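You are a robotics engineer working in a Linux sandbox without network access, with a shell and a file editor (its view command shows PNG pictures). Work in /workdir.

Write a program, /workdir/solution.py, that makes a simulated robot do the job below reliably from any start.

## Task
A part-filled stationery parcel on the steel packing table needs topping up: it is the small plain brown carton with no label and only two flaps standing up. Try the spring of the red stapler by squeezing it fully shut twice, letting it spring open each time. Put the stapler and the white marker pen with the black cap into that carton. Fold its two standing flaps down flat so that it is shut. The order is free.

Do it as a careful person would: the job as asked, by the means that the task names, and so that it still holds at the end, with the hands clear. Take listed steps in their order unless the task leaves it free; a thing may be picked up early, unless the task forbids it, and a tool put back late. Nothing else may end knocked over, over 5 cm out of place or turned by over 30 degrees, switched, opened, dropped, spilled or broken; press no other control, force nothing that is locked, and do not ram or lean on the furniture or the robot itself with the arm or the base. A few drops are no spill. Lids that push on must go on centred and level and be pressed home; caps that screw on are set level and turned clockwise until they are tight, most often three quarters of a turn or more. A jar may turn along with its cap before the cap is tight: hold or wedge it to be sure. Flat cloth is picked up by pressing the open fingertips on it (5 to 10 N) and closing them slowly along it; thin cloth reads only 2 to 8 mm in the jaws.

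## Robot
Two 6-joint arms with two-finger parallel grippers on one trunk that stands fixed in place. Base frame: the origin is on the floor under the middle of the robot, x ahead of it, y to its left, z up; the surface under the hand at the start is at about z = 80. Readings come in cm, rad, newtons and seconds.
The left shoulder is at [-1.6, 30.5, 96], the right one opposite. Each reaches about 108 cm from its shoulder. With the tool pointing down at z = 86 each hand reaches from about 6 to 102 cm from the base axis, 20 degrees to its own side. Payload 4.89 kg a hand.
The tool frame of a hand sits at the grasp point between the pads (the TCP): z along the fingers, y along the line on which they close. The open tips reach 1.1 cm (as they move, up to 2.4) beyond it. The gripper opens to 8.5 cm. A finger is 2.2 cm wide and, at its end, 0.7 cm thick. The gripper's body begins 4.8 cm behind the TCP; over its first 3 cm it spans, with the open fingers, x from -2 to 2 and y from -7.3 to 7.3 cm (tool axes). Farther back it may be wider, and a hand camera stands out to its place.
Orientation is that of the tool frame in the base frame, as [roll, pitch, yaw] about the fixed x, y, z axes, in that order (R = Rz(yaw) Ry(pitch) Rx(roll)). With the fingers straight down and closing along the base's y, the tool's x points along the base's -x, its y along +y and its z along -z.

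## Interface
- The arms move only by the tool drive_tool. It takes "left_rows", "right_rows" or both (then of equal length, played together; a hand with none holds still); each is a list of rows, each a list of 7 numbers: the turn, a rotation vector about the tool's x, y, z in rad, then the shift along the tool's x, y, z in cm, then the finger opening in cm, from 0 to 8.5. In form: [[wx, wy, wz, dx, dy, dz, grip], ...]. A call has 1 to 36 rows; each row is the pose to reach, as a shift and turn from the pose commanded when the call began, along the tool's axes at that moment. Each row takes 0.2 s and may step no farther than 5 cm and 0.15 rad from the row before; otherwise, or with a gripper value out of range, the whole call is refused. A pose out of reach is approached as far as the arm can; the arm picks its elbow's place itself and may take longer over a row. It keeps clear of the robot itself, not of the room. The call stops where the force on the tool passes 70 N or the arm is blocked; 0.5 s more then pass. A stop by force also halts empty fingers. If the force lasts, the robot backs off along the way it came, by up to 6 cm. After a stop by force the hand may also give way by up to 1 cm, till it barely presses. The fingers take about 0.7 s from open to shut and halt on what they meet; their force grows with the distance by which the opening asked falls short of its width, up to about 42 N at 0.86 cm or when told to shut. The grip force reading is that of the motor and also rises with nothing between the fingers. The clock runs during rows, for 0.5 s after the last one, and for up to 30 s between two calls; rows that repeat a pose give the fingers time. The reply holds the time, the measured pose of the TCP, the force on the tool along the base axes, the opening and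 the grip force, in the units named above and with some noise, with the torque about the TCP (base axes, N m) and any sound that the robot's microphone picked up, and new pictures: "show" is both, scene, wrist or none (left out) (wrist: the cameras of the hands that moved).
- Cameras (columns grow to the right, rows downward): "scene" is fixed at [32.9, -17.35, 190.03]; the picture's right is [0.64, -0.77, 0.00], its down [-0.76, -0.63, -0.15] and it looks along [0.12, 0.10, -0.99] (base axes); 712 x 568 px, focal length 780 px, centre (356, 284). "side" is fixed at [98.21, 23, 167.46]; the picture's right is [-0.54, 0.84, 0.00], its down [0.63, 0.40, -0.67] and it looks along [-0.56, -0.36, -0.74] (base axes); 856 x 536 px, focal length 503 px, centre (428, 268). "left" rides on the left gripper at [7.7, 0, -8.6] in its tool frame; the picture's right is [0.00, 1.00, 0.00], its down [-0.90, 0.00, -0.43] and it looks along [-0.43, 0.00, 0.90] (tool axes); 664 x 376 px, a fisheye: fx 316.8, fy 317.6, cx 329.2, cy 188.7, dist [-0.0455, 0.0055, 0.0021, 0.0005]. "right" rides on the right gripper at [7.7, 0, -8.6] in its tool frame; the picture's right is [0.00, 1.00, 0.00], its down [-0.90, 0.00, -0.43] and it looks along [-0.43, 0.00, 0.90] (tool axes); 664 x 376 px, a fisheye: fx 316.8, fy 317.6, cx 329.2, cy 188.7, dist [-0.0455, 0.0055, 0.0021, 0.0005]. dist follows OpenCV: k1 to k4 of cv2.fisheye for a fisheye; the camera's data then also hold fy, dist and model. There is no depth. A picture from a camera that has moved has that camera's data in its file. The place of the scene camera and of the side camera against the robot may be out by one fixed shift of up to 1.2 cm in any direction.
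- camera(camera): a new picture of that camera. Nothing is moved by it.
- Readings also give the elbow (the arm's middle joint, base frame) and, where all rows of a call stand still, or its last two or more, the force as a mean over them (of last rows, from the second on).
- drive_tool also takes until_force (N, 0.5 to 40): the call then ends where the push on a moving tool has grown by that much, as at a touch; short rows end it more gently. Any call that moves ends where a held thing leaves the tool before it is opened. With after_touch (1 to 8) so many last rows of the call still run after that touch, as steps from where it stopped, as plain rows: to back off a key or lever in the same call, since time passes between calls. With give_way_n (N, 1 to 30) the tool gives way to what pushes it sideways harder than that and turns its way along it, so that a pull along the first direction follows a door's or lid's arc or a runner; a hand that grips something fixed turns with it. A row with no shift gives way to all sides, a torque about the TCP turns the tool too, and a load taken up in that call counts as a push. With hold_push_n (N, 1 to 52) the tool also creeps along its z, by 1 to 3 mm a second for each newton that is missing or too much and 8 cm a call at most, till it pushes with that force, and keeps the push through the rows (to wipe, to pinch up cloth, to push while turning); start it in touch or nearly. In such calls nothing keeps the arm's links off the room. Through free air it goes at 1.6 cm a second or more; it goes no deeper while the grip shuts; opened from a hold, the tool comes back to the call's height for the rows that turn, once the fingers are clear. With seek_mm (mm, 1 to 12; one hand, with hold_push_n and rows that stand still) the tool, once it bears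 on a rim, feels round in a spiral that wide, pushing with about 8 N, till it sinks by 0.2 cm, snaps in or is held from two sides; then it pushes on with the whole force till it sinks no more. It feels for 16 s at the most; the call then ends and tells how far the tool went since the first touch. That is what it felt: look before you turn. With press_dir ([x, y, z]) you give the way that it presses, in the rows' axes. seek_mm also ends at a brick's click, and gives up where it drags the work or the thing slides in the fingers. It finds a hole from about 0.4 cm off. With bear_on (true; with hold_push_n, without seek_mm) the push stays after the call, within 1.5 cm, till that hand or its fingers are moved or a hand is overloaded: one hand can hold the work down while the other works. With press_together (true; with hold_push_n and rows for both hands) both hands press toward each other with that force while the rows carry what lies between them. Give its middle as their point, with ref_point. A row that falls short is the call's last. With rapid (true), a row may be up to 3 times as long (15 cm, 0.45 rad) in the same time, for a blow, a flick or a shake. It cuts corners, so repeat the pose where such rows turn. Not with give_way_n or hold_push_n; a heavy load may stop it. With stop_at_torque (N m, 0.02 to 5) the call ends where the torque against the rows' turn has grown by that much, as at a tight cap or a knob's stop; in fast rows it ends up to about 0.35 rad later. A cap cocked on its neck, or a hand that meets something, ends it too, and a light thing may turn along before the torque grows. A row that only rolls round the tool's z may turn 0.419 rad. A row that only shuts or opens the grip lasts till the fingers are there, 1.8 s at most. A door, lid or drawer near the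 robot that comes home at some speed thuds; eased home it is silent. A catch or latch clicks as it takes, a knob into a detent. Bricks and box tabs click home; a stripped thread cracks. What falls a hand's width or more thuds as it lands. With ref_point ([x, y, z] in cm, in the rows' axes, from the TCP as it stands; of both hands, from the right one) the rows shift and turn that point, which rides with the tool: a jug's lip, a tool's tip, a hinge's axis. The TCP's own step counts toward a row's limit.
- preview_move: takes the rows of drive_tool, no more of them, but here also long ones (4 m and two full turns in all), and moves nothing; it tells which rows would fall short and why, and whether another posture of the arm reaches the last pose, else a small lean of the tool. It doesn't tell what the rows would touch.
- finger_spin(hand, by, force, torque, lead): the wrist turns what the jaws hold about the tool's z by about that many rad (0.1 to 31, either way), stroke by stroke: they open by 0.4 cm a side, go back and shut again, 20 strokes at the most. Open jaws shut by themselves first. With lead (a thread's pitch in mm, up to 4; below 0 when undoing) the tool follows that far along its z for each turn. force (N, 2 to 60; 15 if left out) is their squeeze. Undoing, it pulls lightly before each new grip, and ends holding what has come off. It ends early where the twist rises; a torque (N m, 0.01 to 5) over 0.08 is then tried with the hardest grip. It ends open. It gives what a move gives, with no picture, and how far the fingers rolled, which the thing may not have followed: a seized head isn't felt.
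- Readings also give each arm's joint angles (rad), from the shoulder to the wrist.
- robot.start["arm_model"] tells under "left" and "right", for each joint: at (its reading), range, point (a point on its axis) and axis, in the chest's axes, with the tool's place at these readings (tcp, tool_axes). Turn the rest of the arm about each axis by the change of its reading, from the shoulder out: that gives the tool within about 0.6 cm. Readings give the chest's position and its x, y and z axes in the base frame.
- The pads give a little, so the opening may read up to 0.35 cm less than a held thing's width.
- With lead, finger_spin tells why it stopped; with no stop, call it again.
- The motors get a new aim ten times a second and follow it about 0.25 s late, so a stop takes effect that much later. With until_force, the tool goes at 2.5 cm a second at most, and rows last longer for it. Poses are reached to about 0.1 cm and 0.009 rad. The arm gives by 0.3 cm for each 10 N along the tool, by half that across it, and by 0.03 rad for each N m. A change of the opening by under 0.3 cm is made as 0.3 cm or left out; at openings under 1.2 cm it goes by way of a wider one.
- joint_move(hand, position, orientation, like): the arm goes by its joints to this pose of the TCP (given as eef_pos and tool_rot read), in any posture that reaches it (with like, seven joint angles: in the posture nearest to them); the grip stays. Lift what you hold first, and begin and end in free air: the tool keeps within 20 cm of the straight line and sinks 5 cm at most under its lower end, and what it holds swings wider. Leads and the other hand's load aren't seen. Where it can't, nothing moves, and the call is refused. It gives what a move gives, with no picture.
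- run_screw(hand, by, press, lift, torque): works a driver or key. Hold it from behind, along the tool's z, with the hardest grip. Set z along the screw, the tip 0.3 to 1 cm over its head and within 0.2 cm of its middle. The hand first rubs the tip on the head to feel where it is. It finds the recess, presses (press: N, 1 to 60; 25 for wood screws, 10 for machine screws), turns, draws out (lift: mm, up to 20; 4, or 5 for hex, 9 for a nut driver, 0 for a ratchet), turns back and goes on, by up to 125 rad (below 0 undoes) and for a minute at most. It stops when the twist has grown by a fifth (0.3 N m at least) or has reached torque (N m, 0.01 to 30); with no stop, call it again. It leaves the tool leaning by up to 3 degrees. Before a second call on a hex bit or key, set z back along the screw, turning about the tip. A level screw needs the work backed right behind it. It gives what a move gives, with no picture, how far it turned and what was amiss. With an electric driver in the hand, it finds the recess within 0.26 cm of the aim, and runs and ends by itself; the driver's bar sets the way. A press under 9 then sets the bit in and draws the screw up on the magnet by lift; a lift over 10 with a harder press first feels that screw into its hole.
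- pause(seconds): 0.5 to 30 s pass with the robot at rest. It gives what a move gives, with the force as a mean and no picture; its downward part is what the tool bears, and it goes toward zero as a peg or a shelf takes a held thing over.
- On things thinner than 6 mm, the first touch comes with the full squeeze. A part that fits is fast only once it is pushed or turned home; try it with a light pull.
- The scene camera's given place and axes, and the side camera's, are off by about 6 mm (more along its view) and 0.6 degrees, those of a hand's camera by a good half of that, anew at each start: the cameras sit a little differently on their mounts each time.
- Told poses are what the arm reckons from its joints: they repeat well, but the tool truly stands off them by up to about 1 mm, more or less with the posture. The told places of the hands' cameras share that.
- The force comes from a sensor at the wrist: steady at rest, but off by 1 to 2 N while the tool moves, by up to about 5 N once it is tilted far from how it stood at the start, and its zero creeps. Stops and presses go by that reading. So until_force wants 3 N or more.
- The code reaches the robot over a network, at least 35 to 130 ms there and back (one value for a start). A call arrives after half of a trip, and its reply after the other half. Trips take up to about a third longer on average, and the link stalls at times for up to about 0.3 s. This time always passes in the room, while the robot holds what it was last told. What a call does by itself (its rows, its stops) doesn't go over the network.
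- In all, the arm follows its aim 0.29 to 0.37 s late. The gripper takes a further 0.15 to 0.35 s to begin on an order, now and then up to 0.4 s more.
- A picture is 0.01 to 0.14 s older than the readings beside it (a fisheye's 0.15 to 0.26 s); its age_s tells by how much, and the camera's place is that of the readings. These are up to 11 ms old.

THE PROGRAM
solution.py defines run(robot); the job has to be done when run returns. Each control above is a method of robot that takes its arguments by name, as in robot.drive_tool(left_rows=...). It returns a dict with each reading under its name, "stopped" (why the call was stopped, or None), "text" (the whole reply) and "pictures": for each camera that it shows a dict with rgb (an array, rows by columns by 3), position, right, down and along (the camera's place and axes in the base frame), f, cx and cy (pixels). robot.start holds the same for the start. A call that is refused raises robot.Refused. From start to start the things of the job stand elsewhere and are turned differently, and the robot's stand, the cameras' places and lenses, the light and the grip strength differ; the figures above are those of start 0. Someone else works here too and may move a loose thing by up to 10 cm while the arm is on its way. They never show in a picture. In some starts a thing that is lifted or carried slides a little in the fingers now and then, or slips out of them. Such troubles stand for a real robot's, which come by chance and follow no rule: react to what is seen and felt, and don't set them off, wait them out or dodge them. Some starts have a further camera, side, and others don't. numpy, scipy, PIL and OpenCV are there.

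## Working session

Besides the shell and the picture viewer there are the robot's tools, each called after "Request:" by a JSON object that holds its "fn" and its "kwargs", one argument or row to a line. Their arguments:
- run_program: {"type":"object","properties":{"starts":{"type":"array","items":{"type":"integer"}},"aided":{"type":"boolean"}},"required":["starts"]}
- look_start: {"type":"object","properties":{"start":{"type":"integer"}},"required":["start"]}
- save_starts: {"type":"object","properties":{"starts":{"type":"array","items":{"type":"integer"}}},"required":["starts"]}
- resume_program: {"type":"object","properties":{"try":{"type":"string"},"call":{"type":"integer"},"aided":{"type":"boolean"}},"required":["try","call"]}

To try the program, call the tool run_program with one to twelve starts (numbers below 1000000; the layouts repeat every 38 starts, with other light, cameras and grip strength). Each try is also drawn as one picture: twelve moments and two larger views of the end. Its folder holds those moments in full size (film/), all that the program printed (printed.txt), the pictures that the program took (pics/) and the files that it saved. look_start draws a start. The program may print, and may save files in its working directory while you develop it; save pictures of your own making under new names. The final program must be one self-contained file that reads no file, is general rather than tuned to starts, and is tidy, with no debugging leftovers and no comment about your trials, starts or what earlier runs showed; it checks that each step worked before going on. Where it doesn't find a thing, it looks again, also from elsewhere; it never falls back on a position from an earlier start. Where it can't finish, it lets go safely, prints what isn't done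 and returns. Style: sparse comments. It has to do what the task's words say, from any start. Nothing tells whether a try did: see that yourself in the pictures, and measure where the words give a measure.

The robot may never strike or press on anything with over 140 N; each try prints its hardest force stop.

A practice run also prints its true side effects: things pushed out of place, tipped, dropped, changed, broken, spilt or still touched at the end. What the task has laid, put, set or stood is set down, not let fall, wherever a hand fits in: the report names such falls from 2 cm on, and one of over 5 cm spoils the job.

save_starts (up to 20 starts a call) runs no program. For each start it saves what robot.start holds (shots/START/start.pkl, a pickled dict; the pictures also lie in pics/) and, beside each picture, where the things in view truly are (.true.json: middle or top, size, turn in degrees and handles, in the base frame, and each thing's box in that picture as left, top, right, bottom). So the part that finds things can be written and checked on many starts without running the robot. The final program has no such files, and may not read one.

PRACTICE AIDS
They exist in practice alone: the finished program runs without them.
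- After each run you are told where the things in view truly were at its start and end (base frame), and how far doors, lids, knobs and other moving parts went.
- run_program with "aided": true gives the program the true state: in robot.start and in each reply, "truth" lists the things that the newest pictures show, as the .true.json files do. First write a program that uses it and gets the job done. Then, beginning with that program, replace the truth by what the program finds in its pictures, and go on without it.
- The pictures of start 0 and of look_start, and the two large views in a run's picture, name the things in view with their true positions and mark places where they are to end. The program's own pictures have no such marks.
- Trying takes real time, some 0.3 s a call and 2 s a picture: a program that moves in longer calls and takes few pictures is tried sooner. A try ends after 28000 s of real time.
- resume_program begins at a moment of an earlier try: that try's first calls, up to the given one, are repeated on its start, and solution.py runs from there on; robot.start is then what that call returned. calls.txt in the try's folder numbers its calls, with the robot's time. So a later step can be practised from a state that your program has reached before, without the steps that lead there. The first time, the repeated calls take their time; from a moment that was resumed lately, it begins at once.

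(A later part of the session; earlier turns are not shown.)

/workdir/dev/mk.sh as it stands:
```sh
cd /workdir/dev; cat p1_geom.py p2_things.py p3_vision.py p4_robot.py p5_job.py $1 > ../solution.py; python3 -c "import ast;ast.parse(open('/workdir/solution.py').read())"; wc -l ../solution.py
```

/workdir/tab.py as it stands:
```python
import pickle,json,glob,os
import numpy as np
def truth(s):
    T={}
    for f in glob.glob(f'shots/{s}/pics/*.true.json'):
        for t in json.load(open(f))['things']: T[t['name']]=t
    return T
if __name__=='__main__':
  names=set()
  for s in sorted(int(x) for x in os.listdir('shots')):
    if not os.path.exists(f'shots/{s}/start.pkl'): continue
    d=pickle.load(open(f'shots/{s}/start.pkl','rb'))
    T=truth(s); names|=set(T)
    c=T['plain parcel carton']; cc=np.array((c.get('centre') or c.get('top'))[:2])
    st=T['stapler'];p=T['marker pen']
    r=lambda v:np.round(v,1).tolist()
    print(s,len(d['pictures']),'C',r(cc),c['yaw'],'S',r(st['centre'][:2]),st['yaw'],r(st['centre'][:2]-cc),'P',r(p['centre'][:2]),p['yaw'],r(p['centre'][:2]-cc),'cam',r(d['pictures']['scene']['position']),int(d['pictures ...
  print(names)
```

```bash
cd /workdir && cat dev/p5_job.py; cat dev/trace.py
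```

```text
# ---------------------------------------------------------------- the job

class Job(Finder):
    RELEASE, HOVER = 1.1, 17.0
    BERTHS = (-np.pi, -1.5, -1, -1), (np.pi, 1.5, 1, 1)

    def __init__(self, robot):
        super().__init__(robot)
        self.todo = ["squeeze the stapler twice", "pack the marker", "pack the stapler", "fold the flaps shut"]
        self.mishaps = dict.fromkeys(HANDS, 0)

    def work(self):
        for thing in (Carton, Pen, Stapler):
            self.locate(thing)
        self.pack(Pen)
        self.todo.remove("pack the marker")
        self.try_spring()
        self.todo.remove("squeeze the stapler twice")
        self.pack(Stapler)
        self.todo.remove("pack the stapler")
        self.shut_carton()
        self.todo.remove("fold the flaps shut")

    def withdraw(self):
        for hand in HANDS:
            if self.held[hand]:
                self.put_back(hand)
            self.rise(hand, 26)
        for hand in HANDS:
            self.park(hand)

    def locate(self, thing):
        if thing not in self.places and not self.find(thing):
            raise Stuck(f"the {thing.name} was not found")

    # -- choosing a hand and a grasp

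    def room_outside(self, hand, thing, grasp, gap):
        """Room round the hand as it comes down on the thing, and a score for it."""
        pose = compose(self.places[thing], grasp)
        low = self.clearance(hand, raised(pose, (0, 5)), hand_spheres(gap), thing)
        high = self.clearance(hand, raised(pose, (11,)), hand_spheres(OPEN), thing)
        known, clutter = np.concatenate([low, high], -1).min(-1)
        reach = norm(self.places[thing][0] - self.arms[hand].base)
        return known, 0.1 * np.minimum(known, 3) + 0.2 * np.minimum(clutter, 3) - 0.003 * reach - 0.25 * self.mishaps[hand]

    def berth(self, thing, x):
        """A thing's place on top of the tape roll, from rows of (yaw, along, across, lean)."""
        yaw, along, across, lean = x.T
        rotation = turn("z", yaw)
        aside = np.sign(across) * np.interp(np.abs(across), (0, 1), thing.lane)
        position = compose((vec(*self.carton.roll, Carton.ROLL_TOP), rotation), (vec(along, aside, thing.rest), rotation))[0]
        return compose(self.carton.pose, (position, rotation @ turn("x", lean * thing.lean)))

    def room_inside(self, hand, thing, grasp, x):
        """Room round the hand and the thing on their way into the carton, and a score for the berth."""
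        place, heights = self.berth(thing, x), (0, 3, 6, 10, self.HOVER)
        tool = hand_spheres(np.mean(thing.widths) + self.RELEASE)
        known = self.clearance(hand, raised(compose(place, grasp), heights), tool, thing)[0]
        own = self.distance(carry(raised(place, heights), thing.spheres[:, :3]), thing) - thing.spheres[:, 3]
        # A marker on the slant beside the middle leaves the stapler its lane.
        askew = np.maximum(np.abs(np.arcsin(np.abs(np.sin(x[:, 0]))) - 0.62) - 0.1, 0) if thing is Pen else 0
        return np.minimum(known.min(-1), own.min((1, 2))), -8 * askew - 0.6 * thing.lean * np.abs(x[:, 3])

    @staticmethod
    def worth(room):
        return np.minimum(room, 1.2) + 0.3 * np.minimum(room, 2.5)

    def plan_grasp(self, thing):
        """The hand, its pose on the thing as it lies and as it is carried, and a berth that suits them."""
        def grasps(x):
            tilt = x[..., 2] * thing.tilt
            grasp = thing.grasp(x[..., 0] * thing.grips, x[..., 1], tilt, flip)
            return compose((np.zeros(3), turn("x", tilt)), grasp), grasp

        def score(x):
            approach, grasp = grasps(x)
            outside, outside_score = self.room_outside(hand, thing, approach, thing.opening)
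            inside, inside_score = self.room_inside(hand, thing, grasp, x[:, 3:])
            strain = np.abs(x[:, :3]) @ (0.08, 0.5, 1.5 * thing.tilt)
            return self.worth(np.minimum(inside, 0.8 * outside)) + outside_score + inside_score - strain

        options = []
        for hand in HANDS:
            for flip in (0, 1):
                x, value = search(score, (-1, -0.4, -1, *self.BERTHS[0]), (1, 0.4, 1, *self.BERTHS[1]), 3000, 16)
                options.append(((hand, *grasps(x), x[3:]), value))
        return max(options, key=second)[0]

    def plan_berth(self, hand, hint):
        thing, grasp = self.held[hand]

        def score(x):
            room, value = self.room_inside(hand, thing, grasp, x)
            return self.worth(room) + value

        span = np.array([0.3, 0.6, 0.4, 0.4])
        close = np.clip([hint - span, hint + span], (-9, *self.BERTHS[0][1:]), (9, *self.BERTHS[1][1:]))
        x = max((search(score, *box) for box in (close, self.BERTHS)), key=second)[0]
        return self.berth(thing, x), self.room_inside(hand, thing, grasp, x[None])[0][0]

    def close_in(self, hand, thing, grasp, gap):
        """Hover just over the grasp, looking twice on the way; False if that failed or the thing has moved."""
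        self.engage(hand)
        position, rotation = compose(self.places[thing], grasp)
        if not self.travel(hand, (position + 11 * UP, rotation)):
            self.mishaps[hand] += 1
            return False
        if not self.still_there(hand, thing):
            return False
        position, rotation = compose(self.places[thing], grasp)
        self.grip[hand] = gap
        if not self.straight(hand, position + 4.5 * UP, rotation, step=0.5, hold=2, until_force=7):
            self.mishaps[hand] += 1
        elif self.still_there(hand, thing):
            return True
        self.rise(hand, 16)
        return False

    # -- squeezing

    def try_spring(self):
        """Press the stapler's nose down on its base twice, and feel that it is up again after each time."""
        presses = 0
        for _ in range(8):
            self.locate(Stapler)
            hand, grasp = self.plan_press()
            if not self.close_in(hand, Stapler, grasp, OPEN):
                continue
            position, rotation = compose(self.places[Stapler], grasp)
            self.fingers(hand, 0)
            stands_open = self.touch_cover(hand, position, rotation)
            if not stands_open:
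                self.places[Stapler] = compose(self.places[Stapler], (np.zeros(3), turn("z", np.pi)))
            while stands_open and presses < 2 and self.press_shut(hand):
                presses += 1
                stands_open = self.touch_cover(hand, position, rotation)
            self.rise(hand, 16)
            if stands_open and presses == 2:
                return
        raise Stuck("the stapler did not shut and spring open twice")

    def plan_press(self):
        def press(x):
            return vec(Stapler.PRESS_AT, 0, Stapler.TOUCHED + 0 * x[..., 0]), turn("z", x[..., 0]) @ FLIP

        def score(x):
            room, value = self.room_outside(hand, Stapler, press(x), OPEN)
            return np.minimum(room, 2) + value - 0.3 * np.abs(np.sin(x[:, 0]))

        options = []
        for hand in HANDS:
            x, value = search(score, [-np.pi], [np.pi], 100, 1)
            options.append(((hand, press(x)), value))
        return max(options, key=second)[0]

    def touch_cover(self, hand, position, rotation):
        """Rest the fingertips where only the raised, springy end of the cover can meet them; whether it does."""
        self.straight(hand, position + 2.5 * UP, rotation, step=0.6, hold=4)
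        self.straight(hand, position + 1.5 * UP, rotation, step=0.25)
        self.idle = self.push(hand)
        return self.straight(hand, position, rotation, step=0.25, until_force=9) and 0.8 < self.push(hand) - self.idle < 8

    def press_shut(self, hand):
        """Press on until the cover stops hard at its shut height."""
        for depth in (1.3, 0.2, 0.2, 0.2):
            self.straight(hand, self.pose(hand)[0] - depth * UP, step=0.2, until_force=25)
            if self.push(hand) - self.idle > 10 and self.pose(hand)[0][2] < TABLE + Stapler.SHUT:
                return True
        return False

    # -- packing

    def pack(self, thing):
        self.mishaps = dict.fromkeys(HANDS, 0)
        for _ in range(10):
            self.locate(thing)
            if self.carton.holds(self.places[thing][0]):
                return
            hand, approach, grasp, hint = self.plan_grasp(thing)
            if self.close_in(hand, thing, approach, thing.opening) and self.pick_up(hand, thing, approach, grasp):
                self.stow(hand, hint)
        raise Stuck(f"the {thing.name} could not be put in")

    def holding(self, hand):
        low, high = self.held[hand][0].widths
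        return low < self.gap(hand) < high

    def pick_up(self, hand, thing, approach, grasp):
        position, rotation = compose(self.places[thing], approach)
        self.origin = compose((position, rotation), invert(grasp))
        self.straight(hand, position + 0.1 * UP, rotation, step=0.4, until_force=6)
        if self.pose(hand)[0][2] < position[2] + 0.5:
            self.fingers(hand, 0)
            self.held[hand] = thing, grasp
            if self.holding(hand) and self.straight(hand, position + 11 * UP, step=1.5, hold=1) and self.holding(hand):
                del self.places[thing]
                return True
            if self.gap(hand) > thing.widths[0]:
                self.straight(hand, position + 0.1 * UP, step=0.4, until_force=6)
            self.held[hand] = None
            self.fingers(hand, thing.opening)
        self.rise(hand, 16)
        return False

    def stow(self, hand, hint):
        """Set the held thing down in the carton, or else back where it was taken."""
        thing, grasp = self.held[hand]
        for _ in range(4):
            place, room = self.plan_berth(hand, hint)
            position, rotation = compose(place, grasp)
            arrived = room > -0.2 and self.travel(hand, (position + self.HOVER * UP, rotation))
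            if arrived and self.holding(hand) and self.carton_still_there(self.view(hand)):
                if self.straight(hand, position + 2.5 * UP, rotation, step=1.0, until_force=6):
                    self.straight(hand, position + 0.05 * UP, rotation, step=0.2, until_force=6)
                if self.holding(hand) and self.pose(hand)[0][2] < position[2] + 2.2:
                    return self.let_go_inside(hand, place)
                if self.holding(hand):
                    self.rise(hand, position[2] + self.HOVER - TABLE)
                    hint = RNG.uniform(*self.BERTHS)
            if not self.holding(hand):
                return self.lost(hand)
        self.mishaps[hand] += 2
        self.put_back(hand)

    def let_go_inside(self, hand, place):
        thing, _ = self.held[hand]
        self.held[hand] = None
        self.fingers(hand, self.gap(hand) + self.RELEASE)
        position, rotation = self.pose(hand)
        # Leaning fingers first slide up in their own plane, so as not to brush the thing.
        way = np.array([1.2 * (UP - rotation[2, 1] * rotation[:, 1]), 2.5 * UP, self.HOVER * UP])
        self.follow(hand, position + way, np.tile(rotation, (3, 1, 1)), step=0.9)
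        self.fingers(hand, OPEN)
        seen, value = packed(self.view(hand), thing, self.carton)
        if value < thing.packed:
            self.trace(thing, place)
        else:
            self.places[thing] = place if norm(compose(invert(place), seen)[0][1:2]) < 1 else seen

    def lost(self, hand):
        thing, grasp = self.held[hand]
        place = compose(self.pose(hand), invert(grasp))
        self.held[hand] = None
        self.rise(hand, 24)
        self.trace(thing, place)

    def trace(self, thing, place):
        """Find out where a thing went that has left the hand at this place."""
        self.overview = []
        aside = np.abs(self.carton.local(place[0])[:2]).max()
        if aside < 20 and self.find_inside(thing) or self.find(thing) or self.find_inside(thing):
            return
        if aside > 6:
            raise Stuck(f"the {thing.name} fell and was not found again")
        self.places[thing] = place[0] * [1, 1, 0] + (TABLE + 2) * UP, place[1]

    def put_back(self, hand):
        thing, grasp = self.held[hand]
        position, rotation = compose(self.origin, grasp)
        if not self.travel(hand, (position + 11 * UP, rotation)) and self.holding(hand):
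            raise Stuck(f"the {thing.name} could not be put back")
        self.straight(hand, position + 0.1 * UP, rotation, step=0.5, until_force=6)
        self.held[hand], self.places[thing] = None, self.origin
        self.fingers(hand, thing.opening)
        self.rise(hand, 16)

    # -- folding

    def shut_carton(self):
        for _ in range(3):
            for side in (1, -1):
                self.fold(side)
            views = self.look_twice(self.carton.pose[0])[1]
            if views and min(lid_opening(view, self.carton) for view in views) < 1.6:
                return
            for view in views[:1]:
                self.carton_still_there(view)
        raise Stuck("the flaps do not lie flat")

    def fold(self, side):
        """Sweep the shut fingertips round the hinge from outside, and ease the flap down to its stop."""
        angles = np.linspace(-0.35, 1.4, 12)
        outward, upward = 10.7 - 7 * np.sin(angles) + 0.2 * np.cos(angles), 2.4 + 7 * np.cos(angles) + 0.2 * np.sin(angles)
        arc = carry(self.carton.pose, vec(side * outward, 0, Carton.HINGE + upward))
        options = []
        for hand in HANDS:
            for yaw in (0, np.pi):
                rotations = np.tile(self.carton.pose[1] @ turn("z", yaw) @ FLIP, (len(arc), 1, 1))
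                spare = self.arms[hand].links((arc, rotations))[1].min()
                effort = 0.02 * norm(arc[0] - self.arms[hand].base) + 0.1 * abs(self.arms[hand].roll((arc[0], rotations[0])))
                options.append(((hand, rotations), min(spare, 2) - effort))
        hand, rotations = max(options, key=second)[0]
        self.engage(hand)
        self.grip[hand] = 0
        if not self.travel(hand, (arc[0] + 7 * UP, rotations[0])):
            return
        if self.follow(hand, arc, rotations, step=1.0, until_force=8):
            flat = TABLE + Carton.HINGE + 2.5
            for _ in range(3):
                if self.pose(hand)[0][2] > flat + 0.15:
                    self.straight(hand, vec(*arc[-1, :2], flat - 0.5), step=0.15, until_force=3)
            self.carton.flaps[(side + 1) // 2] = np.pi / 2
        self.rise(hand, 37)


def run(robot):
    job = Job(robot)
    for step in (job.work, job.withdraw):
        try:
            step()
        except (Stuck, robot.Refused) as trouble:
            print("Trouble:", trouble)
    print("Not done: " + ", ".join(job.todo) if job.todo else "Done.")


# DEV tracing
import builtins, time, pickle, functools
np.set_printoptions(precision=2, suppress=True, linewidth=200)
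_depth = [0]; _job = [None]; _log = []
def log(*a):
    with open('out.txt', 'a') as f: builtins.print(' ' * _depth[0] + ' '.join(str(x) for x in a), file=f)
def short(v):
    if isinstance(v, type): return v.name
    if isinstance(v, (bool, np.bool_, str, type(None), int)): return str(v)
    if isinstance(v, (float, np.floating)): return '%.2f' % v
    if isinstance(v, np.ndarray): return str(v) if v.ndim == 1 else ('' if v.ndim else '%.2f' % v)
    if isinstance(v, (tuple, list)): return '(' + ' '.join(filter(None, map(short, v[:5]))) + ')'
    return ''
def traced(name, f, method, enter):
    @functools.wraps(f)
    def g(*a, **k):
        args = ' '.join(filter(None, map(short, a[1:] if method else a)))
        if enter: log('>', name, args, 't=%.0f' % _job[0].now['t'])
        _depth[0] += enter
        try: r = f(*a, **k)
        finally: _depth[0] -= enter
        if enter: log('<', name, short(r))
        elif name not in ('straight', 'travel', 'follow') or not r: log(name, args, '=', short(r))
        return r
    return g
for n in 'find confirm find_inside pack try_spring close_in pick_up stow let_go_inside lost trace put_back shut_carton fold withdraw'.split():
    if hasattr(Job, n): setattr(Job, n, traced(n, getattr(Job, n), True, True))
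for n in 'merge still_there carton_still_there plan_grasp plan_berth plan_press touch_cover press_shut push travel straight'.split():
    setattr(Job, n, traced(n, getattr(Job, n), True, False))
for n in 'refit fit_flaps lid_opening packed fit_carton'.split(): globals()[n] = traced(n, globals()[n], False, False)
class Rec:
    def __init__(s, robot): s.r = robot; s.start = robot.start; s.Refused = robot.Refused; s.T = {}; s.last = robot.start; s.see(robot.start)
    def see(s, r):
        for t in (r.get('truth') or []):
            o = s.T.get(t['name'])
            if o and 'centre' in o and 'centre' in t and t['name'] in ('stapler', 'marker pen', 'plain parcel carton', 'brown tape roll') and np.linalg.norm(np.subtract(o['centre'], t['centre'])) > 0.35:
                log('# truth', t['name'], o['centre'], o['yaw'], '->', t['centre'], t['yaw'], t['tilt'])
            s.T[t['name']] = t
    def pause(s, **k): s.last = s.r.pause(**k); return s.last
    def drive_tool(s, **k):
        r = s.last = s.r.drive_tool(**k); h = 'left' if 'left_rows' in k else 'right'
        ex = [l for l in r['text'].splitlines() if not l.startswith(('t:', 'left_', 'right_', 'chest', 'left joints', 'right joints'))]
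        if ex or r['stopped']: log('! t=%.0f' % r['t'], h, r[h + '_eef_pos'], r[h + '_contact_force'], r[h + '_finger_gap'], [e[:90] for e in ex])
        return r
    def camera(s, camera):
        r = s.r.camera(camera=camera); s.see(r)
        p = dict(r['pictures'][camera]); p['rgb'] = cv2.imencode('.png', p['rgb'])[1]; p['truth'] = dict(s.T); p['cam'] = camera; p['tag'] = str(len(_log))
        p['read'] = {k: v for k, v in s.last.items() if k not in ('pictures', 'truth', 'text', 'arm_model')}
        log('pic', len(_log), camera, p['read'].get(camera + '_eef_pos', '')); _log.append(p); return r
_init = Job.__init__
def _init2(s, robot): _job[0] = s; _init(s, robot)
Job.__init__ = _init2
_run = run
def run(robot):
    try: _run(Rec(robot))
    finally:
        j = _job[0]
        if j.carton: log('END carton', row_of(j.carton.pose), j.carton.roll, {k: v for k, v in j.errors.items() if v.any()}, 'cpu %.0f' % time.process_time())
        pickle.dump(_log, open('log.pkl', 'wb'))
```

```bash
cd /workdir && sh dev/mk.sh trace.py && time python3 dev/mock.py 13 | tail -5; ls runs | tail -5; nproc
```

```text
1237 ../solution.py
Done.
13 [] presses 2 in [True, True] flaps [1.6 1.6] t 209 calls 94 pics 20 room 1.0  /tmp/mock3601
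008_start26
008_start36
009_start13
009_start26
009_start36
2
real	0m10.888s
user	0m10.618s
sys	0m0.448s
```

Request:
{"fn": "run_program", "kwargs": {
  "starts": [36,16,7,19,1,22],
  "aided": true
}}

```text
start 36: the program ran to its end; ended at 254 s after 96 calls; force stops 0; side effects: none; picture: runs/010_start36/film.png
truly, at the start (base frame, cm): stapler arm middle [45.8, -10.7, 84.1], turned to -0.0 degrees (shut 0.0, open 9.0); stapler middle [45.8, -10.6, 81.6], turned -87.0 degrees; plain parcel carton top [50.7, -37.5, 80.6], turned -86.0 degrees; marker pen middle [54.5, -9.3, 80.9], turned -92.0 degrees; plain parcel carton front flap middle [41.2, -38.2, 104.8], turned to 1.7 degrees (shut 90.0, open -10.0); plain parcel carton back flap middle [60.0, -36.8, 104.8], turned to 3.4 degrees (shut 90.0, open -10.0); plain parcel carton right flap middle [51.3, -46.0, 95.6], turned to 168.0 degrees (shut 90.0, open -10.0); long parcel carton left flap middle [48.2, -76.0, 104.9], turned to 1.4 degrees (shut 90.0, open -10.0); plain parcel carton left flap middle [50.0, -29.0, 95.6], turned to 168.0 degrees (shut 90.0, open -10.0); long parcel carton front flap middle [37.8, -85.6, 104.7], turned to -10.0 degrees (shut 90.0, open -10.0); long parcel carton back flap middle [59.7, -83.8, 104.8], turned to -7.0 degrees (shut 90.0, open -10.0); plain parcel carton middle [50.7, -37.5, 90.1], turned -86.0 degrees; custard puff case front flap middle [80.2, -68.7, 109.4], turned to 99.0 degrees (shut 90.0, open -10.0)
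truly, at the end (base frame, cm): stapler arm middle [49.2, -37.8, 89.7], turned to -0.0 degrees (shut 0.0, open 9.0); stapler middle [49.3, -37.7, 87.2], turned -143.0 degrees; marker pen middle [53.5, -39.1, 86.6], turned 43.0 degrees; plain parcel carton front flap middle [46.0, -37.9, 99.9], turned to 90.1 degrees (shut 90.0, open -10.0); plain parcel carton back flap middle [55.4, -37.1, 99.9], turned to 90.0 degrees (shut 90.0, open -10.0); long parcel carton left flap middle [48.2, -76.0, 104.9], turned to 1.4 degrees (shut 90.0, open -10.0); long parcel carton front flap middle [37.8, -85.6, 104.7], turned to -10.0 degrees (shut 90.0, open -10.0); plain parcel carton right flap middle [51.4, -46.1, 95.6], turned to 168.1 degrees (shut 90.0, open -10.0); long parcel carton back flap middle [59.7, -83.8, 104.8], turned to -7.0 degrees (shut 90.0, open -10.0); long parcel carton right flap middle [49.6, -93.5, 104.9], turned to 0.0 degrees (shut 90.0, open -10.0)
truly, parts that move: stapler arm turns from 0 (shut) to 9 (open) degrees: -0 at the start, -0 to 9 on the way, -0 at the end; plain parcel carton front flap turns from 90 (shut) to -10 (open) degrees: 1.7 at the start, 1.7 to 90.2 on the way, 90.1 at the end; plain parcel carton back flap turns from 90 (shut) to -10 (open) degrees: 3.4 at the start, 3.4 to 90.1 on the way, 90 at the end; plain parcel carton right flap turns from 90 (shut) to -10 (open) degrees: 168 at the start, 168 to 168.1 on the way, 168.1 at the end; long parcel carton left flap turns from 90 (shut) to -10 (open) degrees: 1.4 at the start, 1.4 to 1.4 on the way, 1.4 at the end; plain parcel carton left flap turns from 90 (shut) to -10 (open) degrees: 168 at the start, 168 to 168.1 on the way, 168.1 at the end; long parcel carton front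 flap turns from 90 (shut) to -10 (open) degrees: -10 at the start, -10 to -10 on the way, -10 at the end; long parcel carton back flap turns from 90 (shut) to -10 (open) degrees: -7 at the start, -7 to -7 on the way, -7 at the end
Done.

start 16: the program ran to its end; ended at 320 s after 118 calls; force stops 0; side effects: none; picture: runs/010_start16/film.png
truly, at the start (base frame, cm): stapler arm middle [55.4, -9.9, 84.1], turned to -0.0 degrees (shut 0.0, open 9.0); stapler middle [55.5, -9.8, 81.6], turned -153.0 degrees; plain parcel carton top [55.7, -38.6, 80.6], turned -86.0 degrees; marker pen middle [61.2, 8.1, 80.9], turned -104.0 degrees; plain parcel carton front flap middle [46.2, -39.3, 104.8], turned to 1.7 degrees (shut 90.0, open -10.0); plain parcel carton back flap middle [65.0, -37.9, 104.8], turned to 3.4 degrees (shut 90.0, open -10.0); plain parcel carton right flap middle [56.3, -47.1, 95.6], turned to 168.0 degrees (shut 90.0, open -10.0); plain parcel carton left flap middle [55.0, -30.1, 95.6], turned to 168.0 degrees (shut 90.0, open -10.0); long parcel carton left flap middle [53.2, -77.1, 104.9], turned to 1.4 degrees (shut 90.0, open -10.0)
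truly, at the end (base frame, cm): stapler arm middle [55.7, -37.7, 89.7], turned to -0.0 degrees (shut 0.0, open 9.0); stapler middle [55.8, -37.8, 87.2], turned 144.0 degrees; marker pen middle [53.9, -40.5, 86.6], turned -35.0 degrees; plain parcel carton front flap middle [51.0, -39.0, 99.9], turned to 90.1 degrees (shut 90.0, open -10.0); plain parcel carton back flap middle [60.4, -38.2, 99.9], turned to 90.0 degrees (shut 90.0, open -10.0); long parcel carton left flap middle [53.2, -77.1, 104.9], turned to 1.4 degrees (shut 90.0, open -10.0); long parcel carton front flap middle [42.8, -86.7, 104.7], turned to -10.0 degrees (shut 90.0, open -10.0); plain parcel carton right flap middle [56.3, -47.2, 95.6], turned to 168.1 degrees (shut 90.0, open -10.0)
truly, parts that move: stapler arm turns from 0 (shut) to 9 (open) degrees: -0 at the start, -0 to 9 on the way, -0 at the end; plain parcel carton front flap turns from 90 (shut) to -10 (open) degrees: 1.7 at the start, 1.7 to 90.1 on the way, 90.1 at the end; plain parcel carton back flap turns from 90 (shut) to -10 (open) degrees: 3.4 at the start, 3.4 to 90.1 on the way, 90 at the end; plain parcel carton right flap turns from 90 (shut) to -10 (open) degrees: 168 at the start, 168 to 168.1 on the way, 168.1 at the end; plain parcel carton left flap turns from 90 (shut) to -10 (open) degrees: 168 at the start, 168 to 168.1 on the way, 168.1 at the end; long parcel carton left flap turns from 90 (shut) to -10 (open) degrees: 1.4 at the start, 1.4 to 1.4 on the way, 1.4 at the end; long parcel carton front flap turns from 90 (shut) to -10 (open) degrees: -10 at the start, -10 to -10 on the way, -10 at the end; rice cracker case front flap turns from 90 (shut) to -10 (open) degrees: 97.2 at the start, 97.2 to 97.2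 on the way, 97.2 at the end
Done.

start 7: the program ran to its end; ended at 295 s after 113 calls; force stops 0; side effects: none; picture: runs/010_start7/film.png
truly, at the start (base frame, cm): stapler arm middle [52.1, -5.5, 84.1], turned to -0.0 degrees (shut 0.0, open 9.0); stapler middle [52.0, -5.4, 81.6], turned -38.0 degrees; plain parcel carton top [55.7, -34.5, 80.6], turned -86.0 degrees; marker pen middle [64.1, -0.2, 80.9], turned 111.0 degrees; plain parcel carton front flap middle [46.2, -35.2, 104.8], turned to 1.7 degrees (shut 90.0, open -10.0); plain parcel carton back flap middle [65.0, -33.8, 104.8], turned to 3.4 degrees (shut 90.0, open -10.0); long parcel carton left flap middle [53.2, -73.0, 104.9], turned to 1.4 degrees (shut 90.0, open -10.0); plain parcel carton right flap middle [56.3, -43.0, 95.6], turned to 168.0 degrees (shut 90.0, open -10.0); long parcel carton front flap middle [42.8, -82.6, 104.7], turned to -10.0 degrees (shut 90.0, open -10.0); plain parcel carton left flap middle [55.0, -26.0, 95.6], turned to 168.0 degrees (shut 90.0, open -10.0); long parcel carton back flap middle [64.7, -80.8, 104.8], turned to -7.0 degrees (shut 90.0, open -10.0); long parcel carton right flap middle [54.6, -90.5, 104.9], turned to 0.0 degrees (shut 90.0, open -10.0)
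truly, at the end (base frame, cm): stapler arm middle [54.3, -33.5, 89.7], turned to -0.0 degrees (shut 0.0, open 9.0); stapler middle [54.2, -33.6, 87.2], turned 40.0 degrees; plain parcel carton top [55.7, -34.5, 80.6], turned -86.0 degrees; marker pen middle [57.8, -36.0, 86.5], turned -135.0 degrees; plain parcel carton front flap middle [51.0, -34.9, 99.9], turned to 90.1 degrees (shut 90.0, open -10.0); plain parcel carton back flap middle [60.4, -34.1, 99.9], turned to 90.0 degrees (shut 90.0, open -10.0); long parcel carton left flap middle [53.2, -73.0, 104.9], turned to 1.4 degrees (shut 90.0, open -10.0); long parcel carton front flap middle [42.8, -82.6, 104.7], turned to -10.0 degrees (shut 90.0, open -10.0); plain parcel carton right flap middle [56.4, -43.1, 95.6], turned to 168.1 degrees (shut 90.0, open -10.0); long parcel carton right flap middle [54.6, -90.5, 104.9], turned to 0.0 degrees (shut 90.0, open -10.0); long parcel carton back flap middle [64.7, -80.8, 104.8], turned to -7.0 degrees (shut 90.0, open -10.0)
truly, parts that move: stapler arm turns from 0 (shut) to 9 (open) degrees: -0 at the start, -0 to 9 on the way, -0 at the end; plain parcel carton front flap turns from 90 (shut) to -10 (open) degrees: 1.7 at the start, 1.7 to 90.1 on the way, 90.1 at the end; plain parcel carton back flap turns from 90 (shut) to -10 (open) degrees: 3.4 at the start, 3.4 to 90.1 on the way, 90 at the end; long parcel carton left flap turns from 90 (shut) to -10 (open) degrees: 1.4 at the start, 1.4 to 1.4 on the way, 1.4 at the end; plain parcel carton right flap turns from 90 (shut) to -10 (open) degrees: 168 at the start, 168 to 168.1 on the way, 168.1 at the end; long parcel carton front flap turns from 90 (shut) to -10 (open) degrees: -10 at the start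, -10 to -10 on the way, -10 at the end; plain parcel carton left flap turns from 90 (shut) to -10 (open) degrees: 168 at the start, 168 to 168.1 on the way, 168.1 at the end; long parcel carton back flap turns from 90 (shut) to -10 (open) degrees: -7 at the start, -7 to -7 on the way, -7 at the end
Done.

start 19: the program ran to its end; ended at 285 s after 98 calls; force stops 0; side effects: none; picture: runs/010_start19/film.png
truly, at the start (base frame, cm): stapler arm middle [36.8, -1.4, 84.1], turned to -0.0 degrees (shut 0.0, open 9.0); stapler middle [36.7, -1.4, 81.6], turned -9.0 degrees; plain parcel carton top [46.0, -18.9, 80.6], turned -84.0 degrees; marker pen middle [45.8, 13.3, 80.9], turned -50.0 degrees; plain parcel carton front flap middle [37.5, -19.8, 104.7], turned to 12.8 degrees (shut 90.0, open -10.0); plain parcel carton back flap middle [55.3, -17.9, 104.8], turned to 3.4 degrees (shut 90.0, open -10.0); plain parcel carton right flap middle [46.9, -27.4, 95.6], turned to 168.0 degrees (shut 90.0, open -10.0); long parcel carton left flap middle [43.2, -57.1, 104.9], turned to 1.4 degrees (shut 90.0, open -10.0); plain parcel carton left flap middle [45.1, -10.4, 95.6], turned to 168.0 degrees (shut 90.0, open -10.0); long parcel carton back flap middle [54.7, -64.9, 104.8], turned to -7.0 degrees (shut 90.0, open -10.0); long parcel carton front flap middle [32.8, -66.7, 104.7], turned to -10.0 degrees (shut 90.0, open -10.0); plain parcel carton middle [46.0, -18.9, 90.1], turned -84.0 degrees; rice cracker case front flap middle [78.0, 4.4, 106.8], turned to 97.2 degrees (shut 90.0, open -10.0); brown tape roll middle [46.0, -18.9, 83.1], turned -89.0 degrees
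truly, at the end (base frame, cm): stapler arm middle [46.8, -19.9, 89.7], turned to -0.0 degrees (shut 0.0, open 9.0); stapler middle [46.9, -19.8, 87.2], turned -135.0 degrees; marker pen middle [43.7, -17.6, 86.5], turned 47.0 degrees; plain parcel carton front flap middle [41.3, -19.4, 99.9], turned to 90.0 degrees (shut 90.0, open -10.0); plain parcel carton back flap middle [50.7, -18.4, 99.9], turned to 90.0 degrees (shut 90.0, open -10.0); long parcel carton front flap middle [32.8, -66.7, 104.7], turned to -10.0 degrees (shut 90.0, open -10.0); long parcel carton left flap middle [43.2, -57.1, 104.9], turned to 1.4 degrees (shut 90.0, open -10.0); long parcel carton right flap middle [44.6, -74.6, 104.9], turned to 0.0 degrees (shut 90.0, open -10.0); long parcel carton back flap middle [54.7, -64.9, 104.8], turned to -7.0 degrees (shut 90.0, open -10.0); long parcel carton middle [43.9, -65.8, 90.1], turned -85.0 degrees; custard puff case front flap middle [75.2, -63.7, 109.4], turned to 99.0 degrees (shut 90.0, open -10.0)
truly, parts that move: stapler arm turns from 0 (shut) to 9 (open) degrees: -0 at the start, -0 to 9 on the way, -0 at the end; plain parcel carton front flap turns from 90 (shut) to -10 (open) degrees: 12.8 at the start, 12.8 to 90.1 on the way, 90 at the end; plain parcel carton back flap turns from 90 (shut) to -10 (open) degrees: 3.4 at the start, 3.4 to 90 on the way, 90 at the end; plain parcel carton right flap turns from 90 (shut) to -10 (open) degrees: 168 at the start, 168 to 168.1 on the way, 168.1 at the end; long parcel carton left flap turns from 90 (shut) to -10 (open) degrees: 1.4 at the start, 1.4 to 1.4 on the way, 1.4 at the end; plain parcel carton left flap turns from 90 (shut) to -10 (open) degrees: 168 at the start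, 168 to 168.1 on the way, 168.1 at the end; long parcel carton back flap turns from 90 (shut) to -10 (open) degrees: -7 at the start, -7 to -7 on the way, -7 at the end; long parcel carton front flap turns from 90 (shut) to -10 (open) degrees: -10 at the start, -10 to -10 on the way, -10 at the end
Done.

start 1: the program ran to its end; ended at 266 s after 101 calls; force stops 0; side effects: none; picture: runs/010_start1/film.png
truly, at the start (base frame, cm): stapler arm middle [53.5, 20.4, 84.1], turned to -0.0 degrees (shut 0.0, open 9.0); stapler middle [53.5, 20.6, 81.6], turned -86.0 degrees; plain parcel carton top [50.7, -21.1, 80.6], turned -86.0 degrees; marker pen middle [67.8, -3.2, 80.9], turned 79.0 degrees; plain parcel carton front flap middle [41.2, -21.8, 104.8], turned to 1.7 degrees (shut 90.0, open -10.0); plain parcel carton back flap middle [60.0, -20.4, 104.8], turned to 3.4 degrees (shut 90.0, open -10.0); plain parcel carton right flap middle [51.4, -29.6, 95.6], turned to 168.0 degrees (shut 90.0, open -10.0); plain parcel carton left flap middle [50.0, -12.6, 95.6], turned to 168.0 degrees (shut 90.0, open -10.0); long parcel carton left flap middle [48.2, -59.6, 104.9], turned to 1.4 degrees (shut 90.0, open -10.0); plain parcel carton middle [50.7, -21.1, 90.1], turned -86.0 degrees; brown tape roll middle [50.7, -21.1, 83.1], turned -90.0 degrees; long parcel carton back flap middle [59.7, -67.4, 104.8], turned to -7.0 degrees (shut 90.0, open -10.0)
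truly, at the end (base frame, cm): stapler arm middle [51.4, -22.3, 89.7], turned to -0.0 degrees (shut 0.0, open 9.0); stapler middle [51.5, -22.2, 87.2], turned -143.0 degrees; marker pen middle [49.0, -19.1, 86.5], turned 40.0 degrees; plain parcel carton front flap middle [46.0, -21.5, 99.9], turned to 90.1 degrees (shut 90.0, open -10.0); plain parcel carton back flap middle [55.4, -20.7, 99.9], turned to 90.0 degrees (shut 90.0, open -10.0); long parcel carton front flap middle [37.8, -69.2, 104.7], turned to -10.0 degrees (shut 90.0, open -10.0); long parcel carton left flap middle [48.2, -59.6, 104.9], turned to 1.4 degrees (shut 90.0, open -10.0); long parcel carton right flap middle [49.6, -77.1, 104.9], turned to 0.0 degrees (shut 90.0, open -10.0); long parcel carton back flap middle [59.7, -67.4, 104.8], turned to -7.0 degrees (shut 90.0, open -10.0); long parcel carton middle [48.9, -68.3, 90.1], turned -85.0 degrees
truly, parts that move: stapler arm turns from 0 (shut) to 9 (open) degrees: -0 at the start, -0 to 9 on the way, -0 at the end; plain parcel carton front flap turns from 90 (shut) to -10 (open) degrees: 1.7 at the start, 1.7 to 90.1 on the way, 90.1 at the end; plain parcel carton back flap turns from 90 (shut) to -10 (open) degrees: 3.4 at the start, 3.4 to 90.1 on the way, 90 at the end; plain parcel carton right flap turns from 90 (shut) to -10 (open) degrees: 168 at the start, 168 to 168.1 on the way, 168.1 at the end; plain parcel carton left flap turns from 90 (shut) to -10 (open) degrees: 168 at the start, 168 to 168.1 on the way, 168.1 at the end; long parcel carton left flap turns from 90 (shut) to -10 (open) degrees: 1.4 at the start, 1.4 to 1.4 on the way, 1.4 at the end; long parcel carton back flap turns from 90 (shut) to -10 (open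) degrees: -7 at the start, -7 to -7 on the way, -7 at the end; long parcel carton front flap turns from 90 (shut) to -10 (open) degrees: -10 at the start, -10 to -10 on the way, -10 at the end
Done.

start 22: the program ran to its end; ended at 313 s after 114 calls; force stops 0; side effects: none; picture: runs/010_start22/film.png
truly, at the start (base frame, cm): stapler arm middle [54.7, 19.7, 84.1], turned to -0.0 degrees (shut 0.0, open 9.0); stapler middle [54.7, 19.6, 81.6], turned 79.0 degrees; plain parcel carton top [50.7, -22.0, 80.6], turned -86.0 degrees; marker pen middle [65.4, 7.2, 80.9], turned -119.0 degrees; plain parcel carton front flap middle [41.2, -22.7, 104.8], turned to 1.7 degrees (shut 90.0, open -10.0); plain parcel carton back flap middle [60.0, -21.3, 104.8], turned to 3.4 degrees (shut 90.0, open -10.0); plain parcel carton right flap middle [51.4, -30.5, 95.6], turned to 168.0 degrees (shut 90.0, open -10.0); plain parcel carton left flap middle [50.0, -13.5, 95.6], turned to 168.0 degrees (shut 90.0, open -10.0); long parcel carton left flap middle [48.2, -60.5, 104.9], turned to 1.4 degrees (shut 90.0, open -10.0); plain parcel carton middle [50.7, -22.0, 90.1], turned -86.0 degrees; long parcel carton back flap middle [59.7, -68.3, 104.8], turned to -7.0 degrees (shut 90.0, open -10.0); brown tape roll middle [50.7, -22.0, 83.1], turned -90.0 degrees; long parcel carton front flap middle [37.8, -70.1, 104.7], turned to -10.0 degrees (shut 90.0, open -10.0)
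truly, at the end (base frame, cm): stapler arm middle [49.3, -21.3, 89.7], turned to -0.0 degrees (shut 0.0, open 9.0); stapler middle [49.2, -21.4, 87.2], turned 39.0 degrees; marker pen middle [53.0, -23.6, 86.4], turned -136.0 degrees; plain parcel carton front flap middle [46.0, -22.4, 99.9], turned to 90.1 degrees (shut 90.0, open -10.0); plain parcel carton back flap middle [55.4, -21.6, 99.9], turned to 90.0 degrees (shut 90.0, open -10.0); long parcel carton front flap middle [37.8, -70.1, 104.7], turned to -10.0 degrees (shut 90.0, open -10.0); long parcel carton left flap middle [48.2, -60.5, 104.9], turned to 1.4 degrees (shut 90.0, open -10.0); long parcel carton right flap middle [49.6, -78.0, 104.9], turned to 0.0 degrees (shut 90.0, open -10.0); long parcel carton back flap middle [59.7, -68.3, 104.8], turned to -7.0 degrees (shut 90.0, open -10.0); long parcel carton middle [48.9, -69.2, 90.1], turned -85.0 degrees
truly, parts that move: stapler arm turns from 0 (shut) to 9 (open) degrees: -0 at the start, -0 to 9 on the way, -0 at the end; plain parcel carton front flap turns from 90 (shut) to -10 (open) degrees: 1.7 at the start, 1.7 to 90.1 on the way, 90.1 at the end; plain parcel carton back flap turns from 90 (shut) to -10 (open) degrees: 3.4 at the start, 3.4 to 90 on the way, 90 at the end; plain parcel carton right flap turns from 90 (shut) to -10 (open) degrees: 168 at the start, 168 to 168.1 on the way, 168.1 at the end; plain parcel carton left flap turns from 90 (shut) to -10 (open) degrees: 168 at the start, 168 to 168.1 on the way, 168.1 at the end; long parcel carton left flap turns from 90 (shut) to -10 (open) degrees: 1.4 at the start, 1.4 to 1.4 on the way, 1.4 at the end; long parcel carton back flap turns from 90 (shut) to -10 (open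) degrees: -7 at the start, -7 to -7 on the way, -7 at the end; long parcel carton front flap turns from 90 (shut) to -10 (open) degrees: -10 at the start, -10 to -10 on the way, -10 at the end
Done.
```

```bash
cd /workdir && for s in 16 22; do echo == $s; cut -c1-150 runs/010_start$s/out.txt | grep -v "^ *pic\|^ *< \|refit\|push\|fit_carton\|merge"; done
```

```text
== 16
> find carton t=0
 > confirm carton [ 54.57 -37.39   0.09] t=8
  fit_flaps (([ 55.39 -38.9    0.08]) ([ 55.67 -38.04   0.08])) -0.27 0.70 = (0.04 0.06)
> find marker t=19
 > confirm marker [60.03  9.63 -1.86] t=19
> find stapler t=41
 > confirm stapler [54.45 -8.36  0.48] t=41
> pack marker t=61
 plan_grasp marker = (left ([-1.97 -0.01  1.94]) ([-1.97  0.    1.94]) [2.44 0.21 0.57 0.9 ])
 > close_in left marker ([-1.97 -0.01  1.94]) 4.40 t=61
  still_there left marker = True
  # truth marker pen [61.2, 8.1, 80.9] -104.0 -> [66.3, 11.6, 80.9] -105.0 18
  still_there left marker = False
 > find marker t=83
  > confirm marker [64.94 13.21 -1.86] t=90
 plan_grasp marker = (left ([1.36 0.14 2.05]) ([1.36 0.   2.05]) [-0.69  0.07 -0.36 -0.88])
 > close_in left marker ([1.36 0.14 2.05]) 4.40 t=105
  still_there left marker = True
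  still_there left marker = True
 > pick_up left marker ([1.36 0.14 2.05]) ([1.36 0.   2.05]) t=115
 > stow left [-0.69  0.07 -0.36 -0.88] t=124
  plan_berth left [-0.69  0.07 -0.36 -0.88] = (([ 53.95 -40.67  86.5 ]) 0.81)
  # truth marker pen [66.3, 11.6, 80.9] -105.0 -> [53.8, -40.6, 103.5] -36.0 32
  carton_still_there  = True
  > let_go_inside left ([ 53.95 -40.67  86.5 ]) t=148
   # truth marker pen [53.8, -40.6, 103.5] -36.0 -> [53.9, -40.5, 86.6] -35.0 36
   packed marker = (([ 53.38 -40.41  86.5 ]) 0.53)
> try_spring  t=158
 plan_press  = (left ([4.2 0.  7.8]))
 > close_in left stapler ([4.2 0.  7.8]) 8.50 t=158
  still_there left stapler = True
  still_there left stapler = True
 touch_cover left [59.4  -7.86 87.8 ] = True
 ! t=186 left [59.52, -7.79, 86.87] [3.2, 1.5, 8.2] 0.0 ['heard: thud']
 press_shut left = True
 touch_cover left [59.4  -7.86 87.8 ] = True
 ! t=201 left [59.48, -7.82, 86.86] [3.7, 1.2, 7.4] 0.0 ['heard: thud']
 press_shut left = True
 touch_cover left [59.4  -7.86 87.8 ] = True
> pack stapler t=216
 plan_grasp stapler = (right ([-0.04  0.    4.76]) ([-0.04  0.    4.76]) [-0.7  -0.34  0.36  0.  ])
 > close_in right stapler ([-0.04  0.    4.76]) 6.20 t=216
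  still_there right stapler = True
  still_there right stapler = True
 > pick_up right stapler ([-0.04  0.    4.76]) ([-0.04  0.    4.76]) t=236
 > stow right [-0.7  -0.34  0.36  0.  ] t=245
  plan_berth right [-0.7  -0.34  0.36  0.  ] = (([ 55.72 -37.65  85.6 ]) 0.79)
  # truth stapler [55.4, -9.9, 81.6] -153.0 -> [55.9, -37.8, 104.0] 144.0 1
  carton_still_there  = True
  > let_go_inside right ([ 55.72 -37.65  85.6 ]) t=261
   # truth stapler [55.9, -37.8, 104.0] 144.0 -> [55.8, -37.8, 87.2] 144.0 0
   packed stapler = (([ 55.72 -37.68  85.6 ]) 0.98)
> shut_carton  t=271
 > fold 1 t=271
  ! t=286 right [59.32, -38.16, 102.42] [-0.2, -0.5, 1.5] 0.0 ['heard: thud', 'stopped in row 11 (right hand): the force on the tool changed by as muc
  straight right [ 59.36 -38.18 101.9 ] = False
 > fold -1 t=289
  ! t=302 right [51.76, -38.77, 102.38] [0.3, -0.5, 1.1] 0.0 ['heard: thud', 'stopped in row 12 (right hand): the force on the tool changed by as much
  straight right [ 51.71 -38.77 101.9 ] = False
 lid_opening  = 0.00
 lid_opening  = 0.25
> withdraw  t=317
END carton [ 55.53 -38.47   0.08] [ 0.01 -0.  ] {'left': array([-0.28, -0.17, -0.08]), 'right': array([ 0.06, -0.31, -0.14])} cpu 19
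== 22
> find carton t=0
 > confirm carton [ 51.45 -22.     0.09] t=8
  fit_flaps (([ 50.48 -22.15   0.08]) ([ 50.94 -22.27   0.08])) -0.27 0.70 = (0.02 0.04)
> find marker t=23
 > confirm marker [66.13  7.09 -2.06] t=23
> find stapler t=44
 > confirm stapler [55.38 19.53 -1.76] t=44
> pack marker t=54
 plan_grasp marker = (left ([-0.23 -0.12  1.87]) ([-0.23  0.    1.87]) [ 0.68 -0.87  0.66  0.51])
 > close_in left marker ([-0.23 -0.12  1.87]) 4.40 t=54
  still_there left marker = True
  still_there left marker = True
 > pick_up left marker ([-0.23 -0.12  1.87]) ([-0.23  0.    1.87]) t=70
 > stow left [ 0.68 -0.87  0.66  0.51] t=78
  plan_berth left [ 0.68 -0.87  0.66  0.51] = (([ 48.18 -20.73  86.5 ]) 1.21)
  ! t=81 left [58.66, 2.08, 103.12] [0.5, 0.5, -0.3] 0.0 ['heard: thud', 'stopped in row 8 (left hand): the held thing left the tool; the commanded po
  travel left ([ 48.28 -21.16 105.33]) = False
  > lost left t=81
   > trace marker ([ 58.5    1.94 101.25]) t=82
    > find marker t=82
     # truth marker pen [65.4, 7.2, 80.9] -119.0 -> [61.7, 0.2, 80.8] -136.0 145
     > confirm marker [62.28  0.19 -2.35] t=88
 plan_grasp marker = (left ([-0.2  -0.05  1.93]) ([-0.2   0.    1.93]) [-2.47 -0.37  0.    0.45])
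 > close_in left marker ([-0.2  -0.05  1.93]) 4.40 t=102
  still_there left marker = True
  still_there left marker = True
 > pick_up left marker ([-0.2  -0.05  1.93]) ([-0.2   0.    1.93]) t=118
 > stow left [-2.47 -0.37  0.    0.45] t=126
  plan_berth left [-2.47 -0.37  0.    0.45] = (([ 52.87 -23.7   86.5 ]) 1.27)
  # truth marker pen [61.7, 0.2, 80.8] -136.0 -> [53.2, -23.6, 103.3] -136.0 155
  carton_still_there  = True
  > let_go_inside left ([ 52.87 -23.7   86.5 ]) t=142
   # truth marker pen [53.2, -23.6, 103.3] -136.0 -> [53.0, -23.6, 86.4] -136.0 162
   packed marker = (([ 52.72 -23.99  86.5 ]) 0.60)
> try_spring  t=152
 plan_press  = (left ([4.2 0.  7.8]))
 > close_in left stapler ([4.2 0.  7.8]) 8.50 t=152
  still_there left stapler = True
  still_there left stapler = True
 touch_cover left [53.97 15.85 87.8 ] = True
 ! t=179 left [53.98, 15.77, 86.86] [-2.1, -2.2, 9.7] 0.0 ['heard: thud']
 press_shut left = True
 touch_cover left [53.97 15.85 87.8 ] = True
 ! t=192 left [54.0, 15.73, 86.86] [-1.5, -1.7, 10.1] 0.0 ['heard: thud']
 press_shut left = True
 touch_cover left [53.97 15.85 87.8 ] = True
> pack stapler t=205
 plan_grasp stapler = (left ([0.97 0.   4.92]) ([0.97 0.   4.92]) [-2.53  0.7  -0.74 -0.3 ])
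 > close_in left stapler ([0.97 0.   4.92]) 6.20 t=205
  still_there left stapler = True
  still_there left stapler = True
 > pick_up left stapler ([0.97 0.   4.92]) ([0.97 0.   4.92]) t=214
 > stow left [-2.53  0.7  -0.74 -0.3 ] t=223
  plan_berth left [-2.53  0.7  -0.74 -0.3 ] = (([ 49.21 -21.41  85.6 ]) 1.08)
  # truth stapler [54.7, 19.7, 81.6] 79.0 -> [49.3, -21.4, 104.0] 39.0 2
  carton_still_there  = True
  ! t=240 left [48.46, -22.05, 90.86] [0.3, -0.4, -1.7] 3.56 ['stopped in row 14 (left hand): the force on the tool changed by as much as was asked; t
  straight left [ 48.46 -22.03  90.57] = False
  > let_go_inside left ([ 49.21 -21.41  85.6 ]) t=240
   # truth stapler [49.3, -21.4, 104.0] 39.0 -> [49.2, -21.4, 87.2] 39.0 0
   packed stapler = (([ 49.11 -21.47  85.6 ]) 0.85)
> shut_carton  t=250
 > fold 1 t=250
  ! t=275 right [54.54, -21.93, 102.4] [-0.3, -0.8, 0.7] 0.0 ['heard: thud', 'stopped in row 12 (right hand): the force on the tool changed by as much
  straight right [ 54.53 -21.91 101.9 ] = False
 > fold -1 t=278
  ! t=292 right [46.93, -22.48, 102.41] [0.3, -1.0, 0.8] 0.0 ['heard: thud', 'stopped in row 12 (right hand): the force on the tool changed by as much
  straight right [ 46.88 -22.51 101.9 ] = False
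 lid_opening  = 0.25
 lid_opening  = 0.25
> withdraw  t=306
END carton [ 50.71 -22.21   0.08] [ 0.08 -0.03] {'left': array([ 0.13, -0.02, -0.01]), 'right': array([-0.22, -0.08, -0.04])} cpu 23
```

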